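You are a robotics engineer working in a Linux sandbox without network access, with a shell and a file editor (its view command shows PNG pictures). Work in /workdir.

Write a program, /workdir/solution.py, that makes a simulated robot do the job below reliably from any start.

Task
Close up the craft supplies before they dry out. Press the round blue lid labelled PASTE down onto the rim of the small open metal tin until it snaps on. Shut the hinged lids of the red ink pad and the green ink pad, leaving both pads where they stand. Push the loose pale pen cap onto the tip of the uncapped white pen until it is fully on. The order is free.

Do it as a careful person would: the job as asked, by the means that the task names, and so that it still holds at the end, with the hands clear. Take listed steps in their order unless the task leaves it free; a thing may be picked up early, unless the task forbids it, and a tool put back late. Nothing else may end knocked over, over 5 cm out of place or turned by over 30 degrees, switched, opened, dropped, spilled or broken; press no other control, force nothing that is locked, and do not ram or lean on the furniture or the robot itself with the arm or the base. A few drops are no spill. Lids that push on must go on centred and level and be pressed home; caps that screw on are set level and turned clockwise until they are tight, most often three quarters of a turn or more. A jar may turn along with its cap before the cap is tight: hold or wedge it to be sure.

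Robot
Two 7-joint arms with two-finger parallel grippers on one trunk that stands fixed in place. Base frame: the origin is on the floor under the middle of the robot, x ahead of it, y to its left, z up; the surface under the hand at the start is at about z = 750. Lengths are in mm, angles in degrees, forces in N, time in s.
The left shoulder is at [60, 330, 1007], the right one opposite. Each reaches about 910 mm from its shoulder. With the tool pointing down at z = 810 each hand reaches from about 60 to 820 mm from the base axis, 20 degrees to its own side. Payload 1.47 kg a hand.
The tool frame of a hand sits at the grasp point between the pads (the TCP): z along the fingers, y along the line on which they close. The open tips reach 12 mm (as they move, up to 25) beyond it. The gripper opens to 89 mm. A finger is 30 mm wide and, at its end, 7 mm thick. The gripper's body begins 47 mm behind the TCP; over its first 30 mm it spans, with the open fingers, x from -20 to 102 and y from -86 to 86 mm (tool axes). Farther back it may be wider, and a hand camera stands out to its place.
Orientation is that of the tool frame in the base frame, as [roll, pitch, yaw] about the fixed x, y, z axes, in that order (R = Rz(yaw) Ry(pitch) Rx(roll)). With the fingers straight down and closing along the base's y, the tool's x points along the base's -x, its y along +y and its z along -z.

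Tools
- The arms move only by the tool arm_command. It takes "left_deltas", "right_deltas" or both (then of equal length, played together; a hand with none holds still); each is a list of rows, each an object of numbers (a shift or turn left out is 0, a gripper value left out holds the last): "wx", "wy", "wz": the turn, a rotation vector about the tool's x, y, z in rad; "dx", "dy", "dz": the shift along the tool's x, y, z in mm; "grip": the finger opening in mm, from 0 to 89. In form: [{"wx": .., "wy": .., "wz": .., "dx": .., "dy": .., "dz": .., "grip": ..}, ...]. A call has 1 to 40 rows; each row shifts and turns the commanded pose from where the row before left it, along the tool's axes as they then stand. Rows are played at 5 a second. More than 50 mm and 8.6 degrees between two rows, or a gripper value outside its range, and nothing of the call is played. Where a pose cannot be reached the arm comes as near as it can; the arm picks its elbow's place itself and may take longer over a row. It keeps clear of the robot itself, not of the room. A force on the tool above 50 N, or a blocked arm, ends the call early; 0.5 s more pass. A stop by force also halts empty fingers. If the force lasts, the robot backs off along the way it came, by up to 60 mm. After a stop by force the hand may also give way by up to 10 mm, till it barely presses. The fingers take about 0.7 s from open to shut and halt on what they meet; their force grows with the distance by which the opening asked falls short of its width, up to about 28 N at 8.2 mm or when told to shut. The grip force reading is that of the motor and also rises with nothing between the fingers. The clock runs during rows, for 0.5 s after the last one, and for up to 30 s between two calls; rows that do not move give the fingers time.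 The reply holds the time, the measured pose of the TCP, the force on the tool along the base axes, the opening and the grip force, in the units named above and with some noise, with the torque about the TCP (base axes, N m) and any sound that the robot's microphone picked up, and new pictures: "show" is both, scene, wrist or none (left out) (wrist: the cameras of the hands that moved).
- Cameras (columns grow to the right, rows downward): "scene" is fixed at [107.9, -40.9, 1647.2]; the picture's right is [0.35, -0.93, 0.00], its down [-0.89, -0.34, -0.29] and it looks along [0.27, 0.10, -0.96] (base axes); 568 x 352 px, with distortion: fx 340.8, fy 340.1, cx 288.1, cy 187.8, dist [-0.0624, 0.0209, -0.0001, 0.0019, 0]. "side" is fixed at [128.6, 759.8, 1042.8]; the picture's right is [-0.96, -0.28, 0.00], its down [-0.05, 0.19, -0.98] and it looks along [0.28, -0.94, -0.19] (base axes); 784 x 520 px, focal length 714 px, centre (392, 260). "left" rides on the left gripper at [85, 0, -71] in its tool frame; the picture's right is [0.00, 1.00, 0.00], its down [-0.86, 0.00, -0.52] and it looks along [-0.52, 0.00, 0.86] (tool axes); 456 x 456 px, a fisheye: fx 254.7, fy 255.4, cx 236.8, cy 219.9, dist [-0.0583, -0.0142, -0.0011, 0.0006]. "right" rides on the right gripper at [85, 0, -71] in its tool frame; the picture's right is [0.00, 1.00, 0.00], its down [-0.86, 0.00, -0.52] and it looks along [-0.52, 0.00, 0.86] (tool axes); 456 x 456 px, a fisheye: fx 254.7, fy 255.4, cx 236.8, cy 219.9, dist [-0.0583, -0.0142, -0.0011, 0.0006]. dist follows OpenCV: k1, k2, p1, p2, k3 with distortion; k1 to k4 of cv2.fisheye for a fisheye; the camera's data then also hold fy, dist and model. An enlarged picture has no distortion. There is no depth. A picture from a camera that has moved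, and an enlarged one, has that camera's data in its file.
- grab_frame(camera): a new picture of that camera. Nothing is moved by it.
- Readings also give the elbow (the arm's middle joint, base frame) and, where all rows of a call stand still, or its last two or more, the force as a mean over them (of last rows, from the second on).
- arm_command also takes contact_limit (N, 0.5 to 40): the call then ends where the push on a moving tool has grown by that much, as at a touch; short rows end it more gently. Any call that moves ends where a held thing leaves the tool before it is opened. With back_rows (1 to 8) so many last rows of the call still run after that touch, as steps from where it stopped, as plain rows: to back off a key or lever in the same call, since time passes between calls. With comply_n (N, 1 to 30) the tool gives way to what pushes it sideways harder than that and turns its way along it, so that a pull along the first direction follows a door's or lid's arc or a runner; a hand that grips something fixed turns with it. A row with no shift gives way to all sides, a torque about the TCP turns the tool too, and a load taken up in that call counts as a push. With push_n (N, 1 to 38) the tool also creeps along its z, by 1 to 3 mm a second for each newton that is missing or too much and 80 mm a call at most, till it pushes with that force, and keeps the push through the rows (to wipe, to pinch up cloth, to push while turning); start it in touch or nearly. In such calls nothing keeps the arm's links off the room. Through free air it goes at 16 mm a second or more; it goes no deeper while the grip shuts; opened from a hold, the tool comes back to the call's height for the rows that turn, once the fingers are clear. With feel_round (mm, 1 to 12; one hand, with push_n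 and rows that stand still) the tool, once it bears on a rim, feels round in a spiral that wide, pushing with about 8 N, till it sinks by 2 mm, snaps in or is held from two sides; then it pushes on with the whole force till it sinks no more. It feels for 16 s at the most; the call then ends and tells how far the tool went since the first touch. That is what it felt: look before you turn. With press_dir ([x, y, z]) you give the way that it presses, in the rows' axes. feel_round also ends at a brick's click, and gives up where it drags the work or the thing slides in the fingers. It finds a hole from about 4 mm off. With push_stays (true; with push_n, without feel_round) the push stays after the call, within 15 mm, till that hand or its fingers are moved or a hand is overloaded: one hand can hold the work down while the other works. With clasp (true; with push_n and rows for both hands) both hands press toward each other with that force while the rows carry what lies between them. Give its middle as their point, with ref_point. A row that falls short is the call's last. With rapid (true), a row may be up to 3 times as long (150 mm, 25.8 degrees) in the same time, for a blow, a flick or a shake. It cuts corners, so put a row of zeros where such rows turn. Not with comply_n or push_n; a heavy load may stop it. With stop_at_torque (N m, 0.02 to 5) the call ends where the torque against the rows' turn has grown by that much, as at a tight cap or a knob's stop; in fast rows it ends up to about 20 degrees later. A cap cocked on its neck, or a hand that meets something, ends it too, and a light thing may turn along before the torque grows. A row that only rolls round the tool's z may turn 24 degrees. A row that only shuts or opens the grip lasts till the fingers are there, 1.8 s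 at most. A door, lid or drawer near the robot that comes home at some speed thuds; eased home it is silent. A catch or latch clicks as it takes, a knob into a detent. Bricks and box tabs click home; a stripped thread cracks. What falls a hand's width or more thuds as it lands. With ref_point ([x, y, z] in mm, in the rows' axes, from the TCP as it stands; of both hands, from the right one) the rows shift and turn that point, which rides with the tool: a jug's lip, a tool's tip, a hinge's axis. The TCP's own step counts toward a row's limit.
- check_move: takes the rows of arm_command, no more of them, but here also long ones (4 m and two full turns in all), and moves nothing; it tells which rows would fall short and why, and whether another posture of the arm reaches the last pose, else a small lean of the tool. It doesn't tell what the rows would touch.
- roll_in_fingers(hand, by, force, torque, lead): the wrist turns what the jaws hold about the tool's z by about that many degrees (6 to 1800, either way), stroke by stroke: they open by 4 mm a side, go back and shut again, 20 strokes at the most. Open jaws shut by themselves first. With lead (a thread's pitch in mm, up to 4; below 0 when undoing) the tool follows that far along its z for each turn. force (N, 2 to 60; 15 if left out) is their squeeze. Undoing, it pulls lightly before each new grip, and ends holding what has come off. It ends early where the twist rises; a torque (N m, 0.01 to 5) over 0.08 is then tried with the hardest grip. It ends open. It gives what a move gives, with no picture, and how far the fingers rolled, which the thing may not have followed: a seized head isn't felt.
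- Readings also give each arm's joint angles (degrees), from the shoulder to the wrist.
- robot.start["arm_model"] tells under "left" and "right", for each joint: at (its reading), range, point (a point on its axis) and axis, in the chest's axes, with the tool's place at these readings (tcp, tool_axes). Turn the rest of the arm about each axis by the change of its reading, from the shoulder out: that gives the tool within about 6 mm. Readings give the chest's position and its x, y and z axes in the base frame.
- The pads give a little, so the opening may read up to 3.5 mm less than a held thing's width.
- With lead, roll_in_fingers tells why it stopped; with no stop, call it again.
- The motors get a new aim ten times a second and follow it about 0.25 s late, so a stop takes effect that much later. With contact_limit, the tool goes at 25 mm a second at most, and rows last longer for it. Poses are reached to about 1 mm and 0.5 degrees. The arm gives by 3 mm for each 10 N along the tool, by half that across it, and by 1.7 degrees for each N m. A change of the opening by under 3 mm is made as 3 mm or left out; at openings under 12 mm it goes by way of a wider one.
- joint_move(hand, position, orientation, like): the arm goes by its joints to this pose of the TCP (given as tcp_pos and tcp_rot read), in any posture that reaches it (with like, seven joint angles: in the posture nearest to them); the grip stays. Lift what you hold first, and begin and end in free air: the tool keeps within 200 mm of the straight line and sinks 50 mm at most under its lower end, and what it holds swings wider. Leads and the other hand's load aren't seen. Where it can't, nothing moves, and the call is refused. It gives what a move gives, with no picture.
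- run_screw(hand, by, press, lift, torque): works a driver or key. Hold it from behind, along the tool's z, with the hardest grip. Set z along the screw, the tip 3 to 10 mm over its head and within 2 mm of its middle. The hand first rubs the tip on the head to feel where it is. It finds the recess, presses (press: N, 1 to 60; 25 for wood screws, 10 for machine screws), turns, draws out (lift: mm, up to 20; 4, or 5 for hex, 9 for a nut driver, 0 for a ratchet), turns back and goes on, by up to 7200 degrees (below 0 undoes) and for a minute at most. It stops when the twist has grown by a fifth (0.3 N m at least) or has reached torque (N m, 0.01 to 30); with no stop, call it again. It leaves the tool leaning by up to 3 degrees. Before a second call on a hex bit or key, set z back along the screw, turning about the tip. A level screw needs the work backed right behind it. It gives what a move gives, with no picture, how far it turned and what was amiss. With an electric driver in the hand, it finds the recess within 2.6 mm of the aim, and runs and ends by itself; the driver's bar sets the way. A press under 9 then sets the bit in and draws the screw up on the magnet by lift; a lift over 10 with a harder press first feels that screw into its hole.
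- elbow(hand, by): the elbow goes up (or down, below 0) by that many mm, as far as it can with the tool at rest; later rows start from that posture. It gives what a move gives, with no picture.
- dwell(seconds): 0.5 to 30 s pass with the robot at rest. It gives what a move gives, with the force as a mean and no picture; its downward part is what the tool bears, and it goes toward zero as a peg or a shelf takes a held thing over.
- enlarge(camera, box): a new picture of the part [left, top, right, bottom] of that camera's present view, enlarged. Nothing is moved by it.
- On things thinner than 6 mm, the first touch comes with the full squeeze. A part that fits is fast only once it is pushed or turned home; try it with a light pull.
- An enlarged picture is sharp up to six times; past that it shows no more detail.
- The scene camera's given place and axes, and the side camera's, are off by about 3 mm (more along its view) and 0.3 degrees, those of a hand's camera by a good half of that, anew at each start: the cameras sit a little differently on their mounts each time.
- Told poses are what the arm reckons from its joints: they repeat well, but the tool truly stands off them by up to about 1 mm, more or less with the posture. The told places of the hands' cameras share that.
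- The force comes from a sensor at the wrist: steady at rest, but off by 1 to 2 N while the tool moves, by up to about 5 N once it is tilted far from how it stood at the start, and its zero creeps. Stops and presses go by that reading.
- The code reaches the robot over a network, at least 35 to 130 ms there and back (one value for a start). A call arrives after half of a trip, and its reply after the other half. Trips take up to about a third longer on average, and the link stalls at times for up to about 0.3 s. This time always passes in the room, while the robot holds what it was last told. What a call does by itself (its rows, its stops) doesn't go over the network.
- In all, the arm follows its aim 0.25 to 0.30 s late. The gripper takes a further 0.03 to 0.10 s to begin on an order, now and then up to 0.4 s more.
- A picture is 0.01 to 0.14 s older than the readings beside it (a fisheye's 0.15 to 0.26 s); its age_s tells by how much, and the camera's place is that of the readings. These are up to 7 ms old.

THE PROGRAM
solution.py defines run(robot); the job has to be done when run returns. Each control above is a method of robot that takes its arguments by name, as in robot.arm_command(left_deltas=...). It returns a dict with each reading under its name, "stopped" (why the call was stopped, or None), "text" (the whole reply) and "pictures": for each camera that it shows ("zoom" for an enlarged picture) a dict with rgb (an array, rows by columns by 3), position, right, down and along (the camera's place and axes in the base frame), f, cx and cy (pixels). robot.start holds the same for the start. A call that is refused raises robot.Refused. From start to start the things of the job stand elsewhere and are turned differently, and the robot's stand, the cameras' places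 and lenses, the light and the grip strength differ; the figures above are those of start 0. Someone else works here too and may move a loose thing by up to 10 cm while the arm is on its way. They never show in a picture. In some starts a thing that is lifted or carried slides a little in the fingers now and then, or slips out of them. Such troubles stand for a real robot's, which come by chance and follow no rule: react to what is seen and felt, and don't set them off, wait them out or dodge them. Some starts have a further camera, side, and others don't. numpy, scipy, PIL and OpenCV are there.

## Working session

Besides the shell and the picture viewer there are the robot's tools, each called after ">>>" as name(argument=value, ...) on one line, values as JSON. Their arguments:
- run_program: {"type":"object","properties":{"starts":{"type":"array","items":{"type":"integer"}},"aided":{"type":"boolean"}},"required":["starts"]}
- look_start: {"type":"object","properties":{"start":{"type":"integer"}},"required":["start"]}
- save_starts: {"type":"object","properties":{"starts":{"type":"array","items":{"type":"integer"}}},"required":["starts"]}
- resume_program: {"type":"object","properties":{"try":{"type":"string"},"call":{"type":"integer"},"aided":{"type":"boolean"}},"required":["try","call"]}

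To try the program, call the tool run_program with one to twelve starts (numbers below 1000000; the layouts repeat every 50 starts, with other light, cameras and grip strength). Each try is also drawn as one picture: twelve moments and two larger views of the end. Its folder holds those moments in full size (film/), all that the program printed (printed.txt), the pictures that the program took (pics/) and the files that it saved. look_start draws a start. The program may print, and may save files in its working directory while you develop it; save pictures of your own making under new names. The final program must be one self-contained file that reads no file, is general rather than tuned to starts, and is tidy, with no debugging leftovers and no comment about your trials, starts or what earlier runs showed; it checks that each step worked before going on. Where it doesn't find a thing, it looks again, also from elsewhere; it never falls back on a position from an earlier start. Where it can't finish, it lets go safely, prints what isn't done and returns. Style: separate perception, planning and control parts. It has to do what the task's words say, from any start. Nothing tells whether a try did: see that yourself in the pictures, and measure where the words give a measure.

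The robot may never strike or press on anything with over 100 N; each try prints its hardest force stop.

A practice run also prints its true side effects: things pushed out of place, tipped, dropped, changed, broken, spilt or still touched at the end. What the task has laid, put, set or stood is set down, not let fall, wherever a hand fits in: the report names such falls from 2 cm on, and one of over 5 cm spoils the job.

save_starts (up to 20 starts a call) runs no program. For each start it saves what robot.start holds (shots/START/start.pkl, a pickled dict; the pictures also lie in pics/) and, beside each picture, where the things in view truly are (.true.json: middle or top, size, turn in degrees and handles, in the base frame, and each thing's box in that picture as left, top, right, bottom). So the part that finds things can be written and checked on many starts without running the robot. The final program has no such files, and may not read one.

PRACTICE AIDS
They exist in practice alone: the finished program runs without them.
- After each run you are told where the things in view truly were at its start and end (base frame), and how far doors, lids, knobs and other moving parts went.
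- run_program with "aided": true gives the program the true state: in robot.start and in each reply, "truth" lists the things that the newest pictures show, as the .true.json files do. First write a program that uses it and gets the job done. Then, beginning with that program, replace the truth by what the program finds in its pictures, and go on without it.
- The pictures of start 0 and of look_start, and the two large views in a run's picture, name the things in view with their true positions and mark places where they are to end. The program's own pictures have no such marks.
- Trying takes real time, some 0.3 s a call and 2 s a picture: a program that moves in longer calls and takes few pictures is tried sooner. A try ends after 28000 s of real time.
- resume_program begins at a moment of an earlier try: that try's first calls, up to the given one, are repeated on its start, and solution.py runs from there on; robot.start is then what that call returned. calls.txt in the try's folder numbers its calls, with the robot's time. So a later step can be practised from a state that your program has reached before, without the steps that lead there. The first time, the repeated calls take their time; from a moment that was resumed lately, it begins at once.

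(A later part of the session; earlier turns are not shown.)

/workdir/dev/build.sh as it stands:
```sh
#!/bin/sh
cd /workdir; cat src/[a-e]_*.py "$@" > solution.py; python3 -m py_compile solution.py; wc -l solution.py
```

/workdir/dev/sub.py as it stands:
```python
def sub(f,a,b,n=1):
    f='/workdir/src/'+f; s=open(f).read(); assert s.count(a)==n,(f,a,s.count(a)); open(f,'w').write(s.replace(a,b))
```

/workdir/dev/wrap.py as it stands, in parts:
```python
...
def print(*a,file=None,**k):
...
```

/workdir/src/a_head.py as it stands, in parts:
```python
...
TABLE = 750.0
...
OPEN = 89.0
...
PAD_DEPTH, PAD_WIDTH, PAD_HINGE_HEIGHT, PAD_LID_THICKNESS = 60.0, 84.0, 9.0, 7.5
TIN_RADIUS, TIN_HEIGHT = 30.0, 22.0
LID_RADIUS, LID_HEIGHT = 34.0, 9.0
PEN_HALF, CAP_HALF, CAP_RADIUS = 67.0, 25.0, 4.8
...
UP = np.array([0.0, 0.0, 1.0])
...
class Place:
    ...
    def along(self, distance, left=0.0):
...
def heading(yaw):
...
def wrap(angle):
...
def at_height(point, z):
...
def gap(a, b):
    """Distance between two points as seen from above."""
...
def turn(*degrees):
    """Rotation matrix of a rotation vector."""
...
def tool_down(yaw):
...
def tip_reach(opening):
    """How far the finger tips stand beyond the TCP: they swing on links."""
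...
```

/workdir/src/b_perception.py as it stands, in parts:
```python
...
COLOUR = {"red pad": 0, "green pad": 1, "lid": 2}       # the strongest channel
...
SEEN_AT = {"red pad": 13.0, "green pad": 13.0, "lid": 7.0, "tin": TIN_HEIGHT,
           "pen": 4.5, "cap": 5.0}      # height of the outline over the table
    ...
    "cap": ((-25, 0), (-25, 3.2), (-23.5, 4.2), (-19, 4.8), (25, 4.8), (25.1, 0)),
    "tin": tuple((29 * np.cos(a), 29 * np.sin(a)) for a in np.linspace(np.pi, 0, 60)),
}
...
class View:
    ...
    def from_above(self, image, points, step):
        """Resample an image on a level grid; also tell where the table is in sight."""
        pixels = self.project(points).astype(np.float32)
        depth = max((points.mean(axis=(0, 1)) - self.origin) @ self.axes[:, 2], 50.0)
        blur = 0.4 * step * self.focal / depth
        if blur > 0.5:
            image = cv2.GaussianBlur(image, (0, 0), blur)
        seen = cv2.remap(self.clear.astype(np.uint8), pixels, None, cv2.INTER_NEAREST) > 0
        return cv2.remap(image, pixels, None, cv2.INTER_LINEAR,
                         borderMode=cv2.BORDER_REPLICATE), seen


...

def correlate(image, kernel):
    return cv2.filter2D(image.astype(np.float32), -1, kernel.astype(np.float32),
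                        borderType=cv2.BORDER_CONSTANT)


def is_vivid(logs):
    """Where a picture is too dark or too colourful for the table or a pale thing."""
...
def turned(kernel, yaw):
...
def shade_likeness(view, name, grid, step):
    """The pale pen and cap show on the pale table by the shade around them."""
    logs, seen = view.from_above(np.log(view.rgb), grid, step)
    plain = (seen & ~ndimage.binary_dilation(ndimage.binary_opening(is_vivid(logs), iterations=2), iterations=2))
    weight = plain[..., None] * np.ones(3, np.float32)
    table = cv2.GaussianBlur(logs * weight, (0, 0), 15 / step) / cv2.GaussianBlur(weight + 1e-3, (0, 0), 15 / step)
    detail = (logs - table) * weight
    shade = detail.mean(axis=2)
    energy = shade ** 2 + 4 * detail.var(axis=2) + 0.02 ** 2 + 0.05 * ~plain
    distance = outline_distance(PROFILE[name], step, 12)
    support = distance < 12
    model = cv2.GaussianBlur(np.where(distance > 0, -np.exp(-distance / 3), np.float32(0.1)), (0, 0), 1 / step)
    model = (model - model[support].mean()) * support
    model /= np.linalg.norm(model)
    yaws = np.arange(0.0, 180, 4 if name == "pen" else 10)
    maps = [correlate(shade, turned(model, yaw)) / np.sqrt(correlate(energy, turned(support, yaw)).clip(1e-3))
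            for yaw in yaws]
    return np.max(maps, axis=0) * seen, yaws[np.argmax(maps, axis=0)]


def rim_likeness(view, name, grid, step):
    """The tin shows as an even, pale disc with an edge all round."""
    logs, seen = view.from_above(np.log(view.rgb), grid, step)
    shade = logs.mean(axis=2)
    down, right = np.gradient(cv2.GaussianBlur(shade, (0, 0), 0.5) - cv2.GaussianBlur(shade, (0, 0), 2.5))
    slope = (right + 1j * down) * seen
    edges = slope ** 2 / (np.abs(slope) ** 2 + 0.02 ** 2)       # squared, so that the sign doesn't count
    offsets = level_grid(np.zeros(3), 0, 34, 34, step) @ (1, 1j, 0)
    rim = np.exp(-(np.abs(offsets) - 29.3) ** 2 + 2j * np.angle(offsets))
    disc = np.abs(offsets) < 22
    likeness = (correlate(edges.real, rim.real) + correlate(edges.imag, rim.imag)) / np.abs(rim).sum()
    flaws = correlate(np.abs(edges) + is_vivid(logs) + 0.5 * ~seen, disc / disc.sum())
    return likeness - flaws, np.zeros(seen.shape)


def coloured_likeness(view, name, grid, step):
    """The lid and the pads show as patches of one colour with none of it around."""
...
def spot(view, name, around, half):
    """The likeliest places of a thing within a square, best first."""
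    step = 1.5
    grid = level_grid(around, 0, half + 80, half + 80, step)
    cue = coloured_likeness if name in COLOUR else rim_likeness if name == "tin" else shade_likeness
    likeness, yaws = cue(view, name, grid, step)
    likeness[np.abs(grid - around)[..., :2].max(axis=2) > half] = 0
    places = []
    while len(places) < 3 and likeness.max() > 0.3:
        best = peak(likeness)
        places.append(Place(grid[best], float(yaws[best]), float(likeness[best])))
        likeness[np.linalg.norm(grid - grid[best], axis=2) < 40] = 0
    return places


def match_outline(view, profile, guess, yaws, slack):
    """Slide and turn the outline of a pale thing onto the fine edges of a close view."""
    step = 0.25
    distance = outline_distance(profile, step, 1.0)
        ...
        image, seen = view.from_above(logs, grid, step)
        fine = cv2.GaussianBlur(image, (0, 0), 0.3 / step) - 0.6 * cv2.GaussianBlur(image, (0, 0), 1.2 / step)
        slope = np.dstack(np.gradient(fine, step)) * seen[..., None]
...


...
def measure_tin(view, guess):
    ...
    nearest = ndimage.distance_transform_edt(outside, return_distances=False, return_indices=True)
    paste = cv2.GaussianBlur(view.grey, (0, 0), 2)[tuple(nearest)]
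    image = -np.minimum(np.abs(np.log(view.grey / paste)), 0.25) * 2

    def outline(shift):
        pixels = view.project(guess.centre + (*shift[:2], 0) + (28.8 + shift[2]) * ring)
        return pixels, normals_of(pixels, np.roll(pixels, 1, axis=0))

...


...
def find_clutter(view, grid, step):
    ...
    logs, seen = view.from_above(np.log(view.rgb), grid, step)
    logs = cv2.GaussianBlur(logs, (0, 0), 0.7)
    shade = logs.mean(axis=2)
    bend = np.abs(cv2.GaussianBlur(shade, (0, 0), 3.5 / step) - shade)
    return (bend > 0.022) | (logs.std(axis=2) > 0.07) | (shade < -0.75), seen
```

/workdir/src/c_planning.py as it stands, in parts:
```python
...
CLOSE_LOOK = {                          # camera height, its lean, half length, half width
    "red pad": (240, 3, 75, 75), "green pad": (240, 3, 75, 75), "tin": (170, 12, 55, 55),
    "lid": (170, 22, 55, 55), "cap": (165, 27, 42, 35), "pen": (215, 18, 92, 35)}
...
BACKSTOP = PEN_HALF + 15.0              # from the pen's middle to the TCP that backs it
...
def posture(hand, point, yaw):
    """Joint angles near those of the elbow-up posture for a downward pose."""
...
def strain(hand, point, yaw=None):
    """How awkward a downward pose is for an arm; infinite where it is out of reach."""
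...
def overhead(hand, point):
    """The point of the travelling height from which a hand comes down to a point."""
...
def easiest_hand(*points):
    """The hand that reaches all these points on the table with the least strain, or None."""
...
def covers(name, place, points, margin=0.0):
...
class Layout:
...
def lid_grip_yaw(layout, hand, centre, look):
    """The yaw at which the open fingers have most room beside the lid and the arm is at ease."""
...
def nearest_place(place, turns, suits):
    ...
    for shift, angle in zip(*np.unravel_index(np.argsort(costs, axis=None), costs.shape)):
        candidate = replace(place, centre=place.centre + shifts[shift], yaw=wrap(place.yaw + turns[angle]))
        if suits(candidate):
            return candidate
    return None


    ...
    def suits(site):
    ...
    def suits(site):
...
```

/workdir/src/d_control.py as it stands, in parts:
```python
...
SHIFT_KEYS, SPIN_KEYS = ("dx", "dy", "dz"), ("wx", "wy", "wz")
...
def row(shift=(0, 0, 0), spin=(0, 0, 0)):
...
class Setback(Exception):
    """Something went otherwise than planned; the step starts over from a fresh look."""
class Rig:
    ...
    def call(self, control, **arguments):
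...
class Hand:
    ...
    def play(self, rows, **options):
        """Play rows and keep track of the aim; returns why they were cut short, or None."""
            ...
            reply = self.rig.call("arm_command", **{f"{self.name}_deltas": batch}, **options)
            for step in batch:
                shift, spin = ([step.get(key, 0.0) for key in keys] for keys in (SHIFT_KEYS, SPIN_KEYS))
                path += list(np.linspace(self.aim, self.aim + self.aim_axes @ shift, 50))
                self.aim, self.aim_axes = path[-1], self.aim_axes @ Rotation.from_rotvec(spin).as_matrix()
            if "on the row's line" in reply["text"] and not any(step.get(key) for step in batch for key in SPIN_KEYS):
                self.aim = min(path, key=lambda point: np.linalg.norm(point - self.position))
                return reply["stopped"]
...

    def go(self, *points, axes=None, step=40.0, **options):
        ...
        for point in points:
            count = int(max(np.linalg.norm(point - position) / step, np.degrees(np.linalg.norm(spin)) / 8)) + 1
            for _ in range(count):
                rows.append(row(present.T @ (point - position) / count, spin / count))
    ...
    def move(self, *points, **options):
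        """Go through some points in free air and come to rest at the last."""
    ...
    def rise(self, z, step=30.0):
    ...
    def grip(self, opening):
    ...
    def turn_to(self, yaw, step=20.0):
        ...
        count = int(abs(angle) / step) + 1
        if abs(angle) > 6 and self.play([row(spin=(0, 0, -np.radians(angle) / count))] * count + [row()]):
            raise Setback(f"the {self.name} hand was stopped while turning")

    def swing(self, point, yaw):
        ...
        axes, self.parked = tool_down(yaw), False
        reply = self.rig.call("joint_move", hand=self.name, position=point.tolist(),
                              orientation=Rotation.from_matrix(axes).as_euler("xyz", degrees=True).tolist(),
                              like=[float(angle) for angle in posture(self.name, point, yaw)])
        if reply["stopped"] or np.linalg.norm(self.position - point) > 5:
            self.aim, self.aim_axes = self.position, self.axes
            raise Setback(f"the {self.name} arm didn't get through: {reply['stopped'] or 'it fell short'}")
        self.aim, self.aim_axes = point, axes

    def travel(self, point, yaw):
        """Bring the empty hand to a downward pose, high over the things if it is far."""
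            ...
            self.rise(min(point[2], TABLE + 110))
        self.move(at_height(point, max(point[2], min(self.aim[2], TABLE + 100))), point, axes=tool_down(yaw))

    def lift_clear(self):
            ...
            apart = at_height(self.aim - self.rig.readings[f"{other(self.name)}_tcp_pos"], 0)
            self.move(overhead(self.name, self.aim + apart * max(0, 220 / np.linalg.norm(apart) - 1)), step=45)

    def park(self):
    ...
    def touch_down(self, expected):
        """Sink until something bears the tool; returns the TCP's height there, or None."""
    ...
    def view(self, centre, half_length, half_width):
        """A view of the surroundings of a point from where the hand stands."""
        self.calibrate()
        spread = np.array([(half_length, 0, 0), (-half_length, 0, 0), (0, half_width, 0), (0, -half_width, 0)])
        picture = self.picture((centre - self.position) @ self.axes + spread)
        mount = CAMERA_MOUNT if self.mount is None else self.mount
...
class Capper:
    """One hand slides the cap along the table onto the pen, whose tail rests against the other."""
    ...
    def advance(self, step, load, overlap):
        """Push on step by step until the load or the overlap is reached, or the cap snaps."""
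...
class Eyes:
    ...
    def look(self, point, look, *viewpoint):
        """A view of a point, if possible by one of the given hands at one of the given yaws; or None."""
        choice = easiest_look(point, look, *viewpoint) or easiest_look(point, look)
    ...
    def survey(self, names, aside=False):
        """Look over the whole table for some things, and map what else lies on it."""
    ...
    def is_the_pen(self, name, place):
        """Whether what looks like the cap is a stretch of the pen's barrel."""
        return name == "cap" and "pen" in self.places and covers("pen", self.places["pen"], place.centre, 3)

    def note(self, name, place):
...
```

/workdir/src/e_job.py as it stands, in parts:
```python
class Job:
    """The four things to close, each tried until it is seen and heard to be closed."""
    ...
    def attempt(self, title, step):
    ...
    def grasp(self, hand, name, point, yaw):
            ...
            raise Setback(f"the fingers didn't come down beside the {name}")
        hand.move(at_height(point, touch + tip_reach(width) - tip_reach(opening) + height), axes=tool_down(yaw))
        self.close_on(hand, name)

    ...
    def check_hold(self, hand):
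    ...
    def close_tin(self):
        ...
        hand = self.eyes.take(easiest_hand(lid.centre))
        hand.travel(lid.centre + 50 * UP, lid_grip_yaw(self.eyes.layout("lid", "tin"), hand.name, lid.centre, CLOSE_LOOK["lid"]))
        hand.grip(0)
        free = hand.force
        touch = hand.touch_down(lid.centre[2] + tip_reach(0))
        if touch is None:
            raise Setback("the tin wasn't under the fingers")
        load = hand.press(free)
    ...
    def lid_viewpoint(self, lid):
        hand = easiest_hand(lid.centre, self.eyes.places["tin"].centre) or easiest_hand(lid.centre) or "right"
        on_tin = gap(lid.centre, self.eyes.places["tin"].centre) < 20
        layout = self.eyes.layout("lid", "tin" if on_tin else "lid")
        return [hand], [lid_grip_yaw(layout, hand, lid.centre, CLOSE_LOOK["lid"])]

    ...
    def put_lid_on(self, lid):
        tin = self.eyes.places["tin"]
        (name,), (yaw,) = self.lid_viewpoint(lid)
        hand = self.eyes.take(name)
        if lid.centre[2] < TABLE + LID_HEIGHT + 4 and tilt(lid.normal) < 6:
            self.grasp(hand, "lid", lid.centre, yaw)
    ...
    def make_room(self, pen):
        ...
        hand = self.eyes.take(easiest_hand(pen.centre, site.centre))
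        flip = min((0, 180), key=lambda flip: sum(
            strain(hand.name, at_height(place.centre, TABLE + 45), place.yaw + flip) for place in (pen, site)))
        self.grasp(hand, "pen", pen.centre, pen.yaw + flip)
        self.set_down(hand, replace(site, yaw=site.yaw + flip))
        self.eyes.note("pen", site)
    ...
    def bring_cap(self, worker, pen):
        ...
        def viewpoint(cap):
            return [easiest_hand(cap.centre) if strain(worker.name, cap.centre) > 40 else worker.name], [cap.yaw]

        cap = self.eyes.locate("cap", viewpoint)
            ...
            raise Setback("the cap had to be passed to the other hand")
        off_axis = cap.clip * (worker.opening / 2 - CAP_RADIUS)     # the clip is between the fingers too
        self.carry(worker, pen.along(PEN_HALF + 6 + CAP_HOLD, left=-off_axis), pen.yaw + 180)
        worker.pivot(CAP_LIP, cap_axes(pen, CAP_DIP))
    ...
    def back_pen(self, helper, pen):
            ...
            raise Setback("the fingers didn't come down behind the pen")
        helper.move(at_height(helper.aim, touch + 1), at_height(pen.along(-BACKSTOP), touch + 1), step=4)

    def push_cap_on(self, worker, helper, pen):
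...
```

```bash
cd /workdir && cp -r src /tmp/src_bak_029 && python3 - <<'E'
exec(open('/workdir/dev/sub.py').read())
sub('a_head.py','TIN_RADIUS, TIN_HEIGHT = 30.0, 22.0','TIN_RIM, TIN_HEIGHT = 29.0, 22.0        # radius and height of the tin\'s rim')
B='b_perception.py'
sub(B,'"tin": tuple((29 * np.cos(a), 29 * np.sin(a)) for a in np.linspace(np.pi, 0, 60)),','"tin": tuple((TIN_RIM * np.cos(a), TIN_RIM * np.sin(a)) for a in np.linspace(np.pi, 0, 60)),')
sub(B,'''    plain = (seen & ~ndimage.binary_dilation(ndimage.binary_opening(is_vivid(logs), iterations=2), iterations=2))
    weight = plain[..., None] * np.ones(3, np.float32)
    table = cv2.GaussianBlur(logs * weight, (0, 0), 15 / step) / cv2.GaussianBlur(weight + 1e-3, (0, 0), 15 / step)
''','''    vivid = ndimage.binary_opening(is_vivid(logs), iterations=2)
    plain = seen & ~ndimage.binary_dilation(vivid, iterations=2)
    weight = plain[..., None] * np.ones(3, np.float32)
    table = blurred(logs * weight, 15 / step) / blurred(weight + 1e-3, 15 / step)
''')
sub(B,'model = cv2.GaussianBlur(np.where(distance > 0, -np.exp(-distance / 3), np.float32(0.1)), (0, 0), 1 / step)','model = blurred(np.where(distance > 0, -np.exp(-distance / 3), np.float32(0.1)), 1 / step)')
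sub(B,'''    maps = [correlate(shade, turned(model, yaw)) / np.sqrt(correlate(energy, turned(support, yaw)).clip(1e-3))
            for yaw in yaws]''','''    maps = [correlate(shade, turned(model, yaw))
            / np.sqrt(correlate(energy, turned(support, yaw)).clip(1e-3)) for yaw in yaws]''')
sub(B,'np.gradient(cv2.GaussianBlur(shade, (0, 0), 0.5) - cv2.GaussianBlur(shade, (0, 0), 2.5))','np.gradient(blurred(shade, 0.5) - blurred(shade, 2.5))')
sub(B,"    edges = slope ** 2 / (np.abs(slope) ** 2 + 0.02 ** 2)       # squared, so that the sign doesn't count","    edges = slope ** 2 / (np.abs(slope) ** 2 + 0.02 ** 2)   # squared: the sign doesn't count")
sub(B,'(np.abs(offsets) - 29.3)','(np.abs(offsets) - TIN_RIM - 0.3)')
sub(B,'(28.8 + shift[2]) * ring','(TIN_RIM - 0.2 + shift[2]) * ring')
sub(B,'cv2.GaussianBlur(image, (0, 0), 0.3 / step) - 0.6 * cv2.GaussianBlur(image, (0, 0), 1.2 / step)','blurred(image, 0.3 / step) - 0.6 * blurred(image, 1.2 / step)')
sub(B,'image = cv2.GaussianBlur(image, (0, 0), blur)','image = blurred(image, blur)')
sub(B,'cv2.GaussianBlur(view.grey, (0, 0), 2)','blurred(view.grey, 2)')
sub(B,'logs = cv2.GaussianBlur(logs, (0, 0), 0.7)','logs = blurred(logs, 0.7)')
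sub(B,'cv2.GaussianBlur(shade, (0, 0), 3.5 / step)','blurred(shade, 3.5 / step)')
sub(B,'''def correlate(image, kernel):''','''def blurred(image, sigma):
    return cv2.GaussianBlur(image, (0, 0), sigma)


def correlate(image, kernel):''')
sub(B,'def rim_likeness(view, name, grid, step):','def rim_likeness(view, grid, step):')
sub(B,'''    cue = coloured_likeness if name in COLOUR else rim_likeness if name == "tin" else shade_likeness
    likeness, yaws = cue(view, name, grid, step)
''','''    if name in COLOUR:
        likeness, yaws = coloured_likeness(view, name, grid, step)
    elif name == "tin":
        likeness, yaws = rim_likeness(view, grid, step)
    else:
        likeness, yaws = shade_likeness(view, name, grid, step)
''')
sub(B,'''    inner, outer = ((radius > 24) & (radius < 33), (radius > 42) & (radius < 50)) if name == "lid" \\
        else (radius < 30, (radius > 54) & (radius < 64))
''','''    if name == "lid":
        inner, outer = (radius > 24) & (radius < 33), (radius > 42) & (radius < 50)
    else:
        inner, outer = radius < 30, (radius > 54) & (radius < 64)
''')
sub('c_planning.py','''        candidate = replace(place, centre=place.centre + shifts[shift], yaw=wrap(place.yaw + turns[angle]))
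        if suits(candidate):
            return candidate''','''        site = replace(place, centre=place.centre + shifts[shift], yaw=wrap(place.yaw + turns[angle]))
        if suits(site):
            return site''')
D='d_control.py'
sub(D,'''            for step in batch:
                shift, spin = ([step.get(key, 0.0) for key in keys] for keys in (SHIFT_KEYS, SPIN_KEYS))
                path += list(np.linspace(self.aim, self.aim + self.aim_axes @ shift, 50))
                self.aim, self.aim_axes = path[-1], self.aim_axes @ Rotation.from_rotvec(spin).as_matrix()
            if "on the row's line" in reply["text"] and not any(step.get(key) for step in batch for key in SPIN_KEYS):
''','''            shifts, spins = (np.array([[step.get(key, 0.0) for key in keys] for step in batch])
                             for keys in (SHIFT_KEYS, SPIN_KEYS))
            for shift, spin in zip(shifts, spins):
                path += list(np.linspace(self.aim, self.aim + self.aim_axes @ shift, 50))
                self.aim, self.aim_axes = path[-1], self.aim_axes @ turn(*np.degrees(spin))
            if "on the row's line" in reply["text"] and not spins.any():
''')
sub(D,'''            count = int(max(np.linalg.norm(point - position) / step, np.degrees(np.linalg.norm(spin)) / 8)) + 1
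''','''            length, angle = np.linalg.norm(point - position), np.degrees(np.linalg.norm(spin))
            count = int(max(length / step, angle / 8)) + 1
''')
sub(D,'''        if abs(angle) > 6 and self.play([row(spin=(0, 0, -np.radians(angle) / count))] * count + [row()]):
''','''        rows = [row(spin=(0, 0, -np.radians(angle) / count))] * count
        if abs(angle) > 6 and self.play(rows + [row()]):
''')
sub(D,'''        reply = self.rig.call("joint_move", hand=self.name, position=point.tolist(),
                              orientation=Rotation.from_matrix(axes).as_euler("xyz", degrees=True).tolist(),
                              like=[float(angle) for angle in posture(self.name, point, yaw)])
        if reply["stopped"] or np.linalg.norm(self.position - point) > 5:
            self.aim, self.aim_axes = self.position, self.axes
            raise Setback(f"the {self.name} arm didn't get through: {reply['stopped'] or 'it fell short'}")
''','''        orientation = Rotation.from_matrix(axes).as_euler("xyz", degrees=True)
        stopped = self.rig.call(
            "joint_move", hand=self.name, position=point.tolist(), orientation=orientation.tolist(),
            like=[float(angle) for angle in posture(self.name, point, yaw)])["stopped"]
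        if stopped or np.linalg.norm(self.position - point) > 5:
            self.aim, self.aim_axes = self.position, self.axes
            raise Setback(f"the {self.name} arm didn't get through: {stopped or 'it fell short'}")
''')
sub(D,'''        self.move(at_height(point, max(point[2], min(self.aim[2], TABLE + 100))), point, axes=tool_down(yaw))
''','''        above = at_height(point, max(point[2], min(self.aim[2], TABLE + 100)))
        self.move(above, point, axes=tool_down(yaw))
''')
sub(D,'''            self.move(overhead(self.name, self.aim + apart * max(0, 220 / np.linalg.norm(apart) - 1)), step=45)
''','''            away = apart * max(0, 220 / np.linalg.norm(apart) - 1)
            self.move(overhead(self.name, self.aim + away), step=45)
''')
sub(D,'''        spread = np.array([(half_length, 0, 0), (-half_length, 0, 0), (0, half_width, 0), (0, -half_width, 0)])
''','''        spread = np.array([(1, 0, 0), (-1, 0, 0), (0, 1, 0), (0, -1, 0)]) * (half_length, half_width, 0)
''')
sub(D,'''"""A view of a point, if possible by one of the given hands at one of the given yaws; or None."""''','''"""A view of a point, by the given hands and yaws if they reach; or None."""''')
sub(D,'''        return name == "cap" and "pen" in self.places and covers("pen", self.places["pen"], place.centre, 3)
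''','''        pen = self.places.get("pen")
        return name == "cap" and pen is not None and covers("pen", pen, place.centre, 3)
''')
J='e_job.py'
sub(J,'''        hand.move(at_height(point, touch + tip_reach(width) - tip_reach(opening) + height), axes=tool_down(yaw))
''','''        z = touch + tip_reach(width) - tip_reach(opening) + height
        hand.move(at_height(point, z), axes=tool_down(yaw))
''')
sub(J,'''        hand.travel(lid.centre + 50 * UP, lid_grip_yaw(self.eyes.layout("lid", "tin"), hand.name, lid.centre, CLOSE_LOOK["lid"]))
        hand.grip(0)
        free = hand.force
        touch = hand.touch_down(lid.centre[2] + tip_reach(0))
        if touch is None:
''','''        yaw = lid_grip_yaw(self.eyes.layout("lid", "tin"), hand.name, lid.centre, CLOSE_LOOK["lid"])
        hand.travel(lid.centre + 50 * UP, yaw)
        hand.grip(0)
        free = hand.force
        if hand.touch_down(lid.centre[2] + tip_reach(0)) is None:
''')
sub(J,'''        hand = easiest_hand(lid.centre, self.eyes.places["tin"].centre) or easiest_hand(lid.centre) or "right"
        on_tin = gap(lid.centre, self.eyes.places["tin"].centre) < 20
        layout = self.eyes.layout("lid", "tin" if on_tin else "lid")
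''','''        tin = self.eyes.places["tin"]
        hand = easiest_hand(lid.centre, tin.centre) or easiest_hand(lid.centre) or "right"
        layout = self.eyes.layout("lid", "tin" if gap(lid.centre, tin.centre) < 20 else "lid")
''')
sub(J,'''        flip = min((0, 180), key=lambda flip: sum(
            strain(hand.name, at_height(place.centre, TABLE + 45), place.yaw + flip) for place in (pen, site)))
''','''        flip = min((0, 180), key=lambda flip: sum(
            strain(hand.name, at_height(place.centre, TABLE + 45), place.yaw + flip)
            for place in (pen, site)))
''')
sub(J,'''            return [easiest_hand(cap.centre) if strain(worker.name, cap.centre) > 40 else worker.name], [cap.yaw]
''','''            too_far = strain(worker.name, cap.centre) > 40
            return [easiest_hand(cap.centre) if too_far else worker.name], [cap.yaw]
''')
sub(J,'''        off_axis = cap.clip * (worker.opening / 2 - CAP_RADIUS)     # the clip is between the fingers too
''','''        off_axis = cap.clip * (worker.opening / 2 - CAP_RADIUS)     # the clip is gripped too
''')
sub(J,'''        helper.move(at_height(helper.aim, touch + 1), at_height(pen.along(-BACKSTOP), touch + 1), step=4)
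''','''        z = touch + 1
        helper.move(at_height(helper.aim, z), at_height(pen.along(-BACKSTOP), z), step=4)
''')
E
awk 'length>104 {print FILENAME":"FNR": "length}' src/*.py; awk 'length>100' src/*.py | wc -l; grep -n GaussianBlur src/*.py; dev/build.sh
```

```text
20
src/b_perception.py:68:    return cv2.GaussianBlur(image, (0, 0), sigma)
1464 solution.py
```

```bash
cd /workdir && grep -h While runs/026_start17/log.txt runs/025_start6/log.txt; cat > dev/e35.py <<'E'

# ---- experiment: let the lid fall near/on the tin; leave the cap part way on; then recover
def _run(robot):
    job=Job(robot); eyes=job.eyes
    rng=np.random.default_rng(int(abs(robot.start['left_tcp_pos'][0])*10+abs(robot.start['right_tcp_pos'][2])*1000))
    job.attempt("looking", lambda: eyes.survey(list(SEEN_AT)))
    off=float(rng.choice([8,16,24,32,40,52])); ov=float(rng.choice([8,14,22,30,37]))
    _cl=Job.centre_lid
    def drop(self,hand,tin):
        Job.centre_lid=_cl
        d=heading(hand.yaw+rng.choice([0,180])+rng.uniform(-50,50))
        hand.move(hand.aim+off*d,step=10)
        hand.grip(OPEN); print('END dropped lid at',off,d.round(2))
        hand.rise(TABLE+70)
        self.check_hold(hand)
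    Job.centre_lid=drop
    _ph=Capper.push_home
    def part(self):
        Capper.push_home=_ph
        if ov>self.overlap: self.advance(2,30,ov)
        else: self.worker.shift((ov-self.overlap)*self.ahead,step=2)
        print('END left cap at',ov,round(self.overlap,1))
        raise Setback('experiment')
    Capper.push_home=part
    ok=[job.attempt('tin',job.close_tin),job.attempt('pen',job.cap_pen)]
    for h in job.hands.values(): job.attempt('park',h.park)
    print('END ok',ok)
E
dev/build.sh dev/wrap.py dev/e35.py
```

```text
While scrambling pen: the pen isn't in the fingers.
While scrambling cap: the cap wasn't found.
While pen: the cap isn't in the fingers.
While pen: the cap isn't in the fingers.
While capping the pen: the cap isn't in the fingers.
1559 solution.py
```

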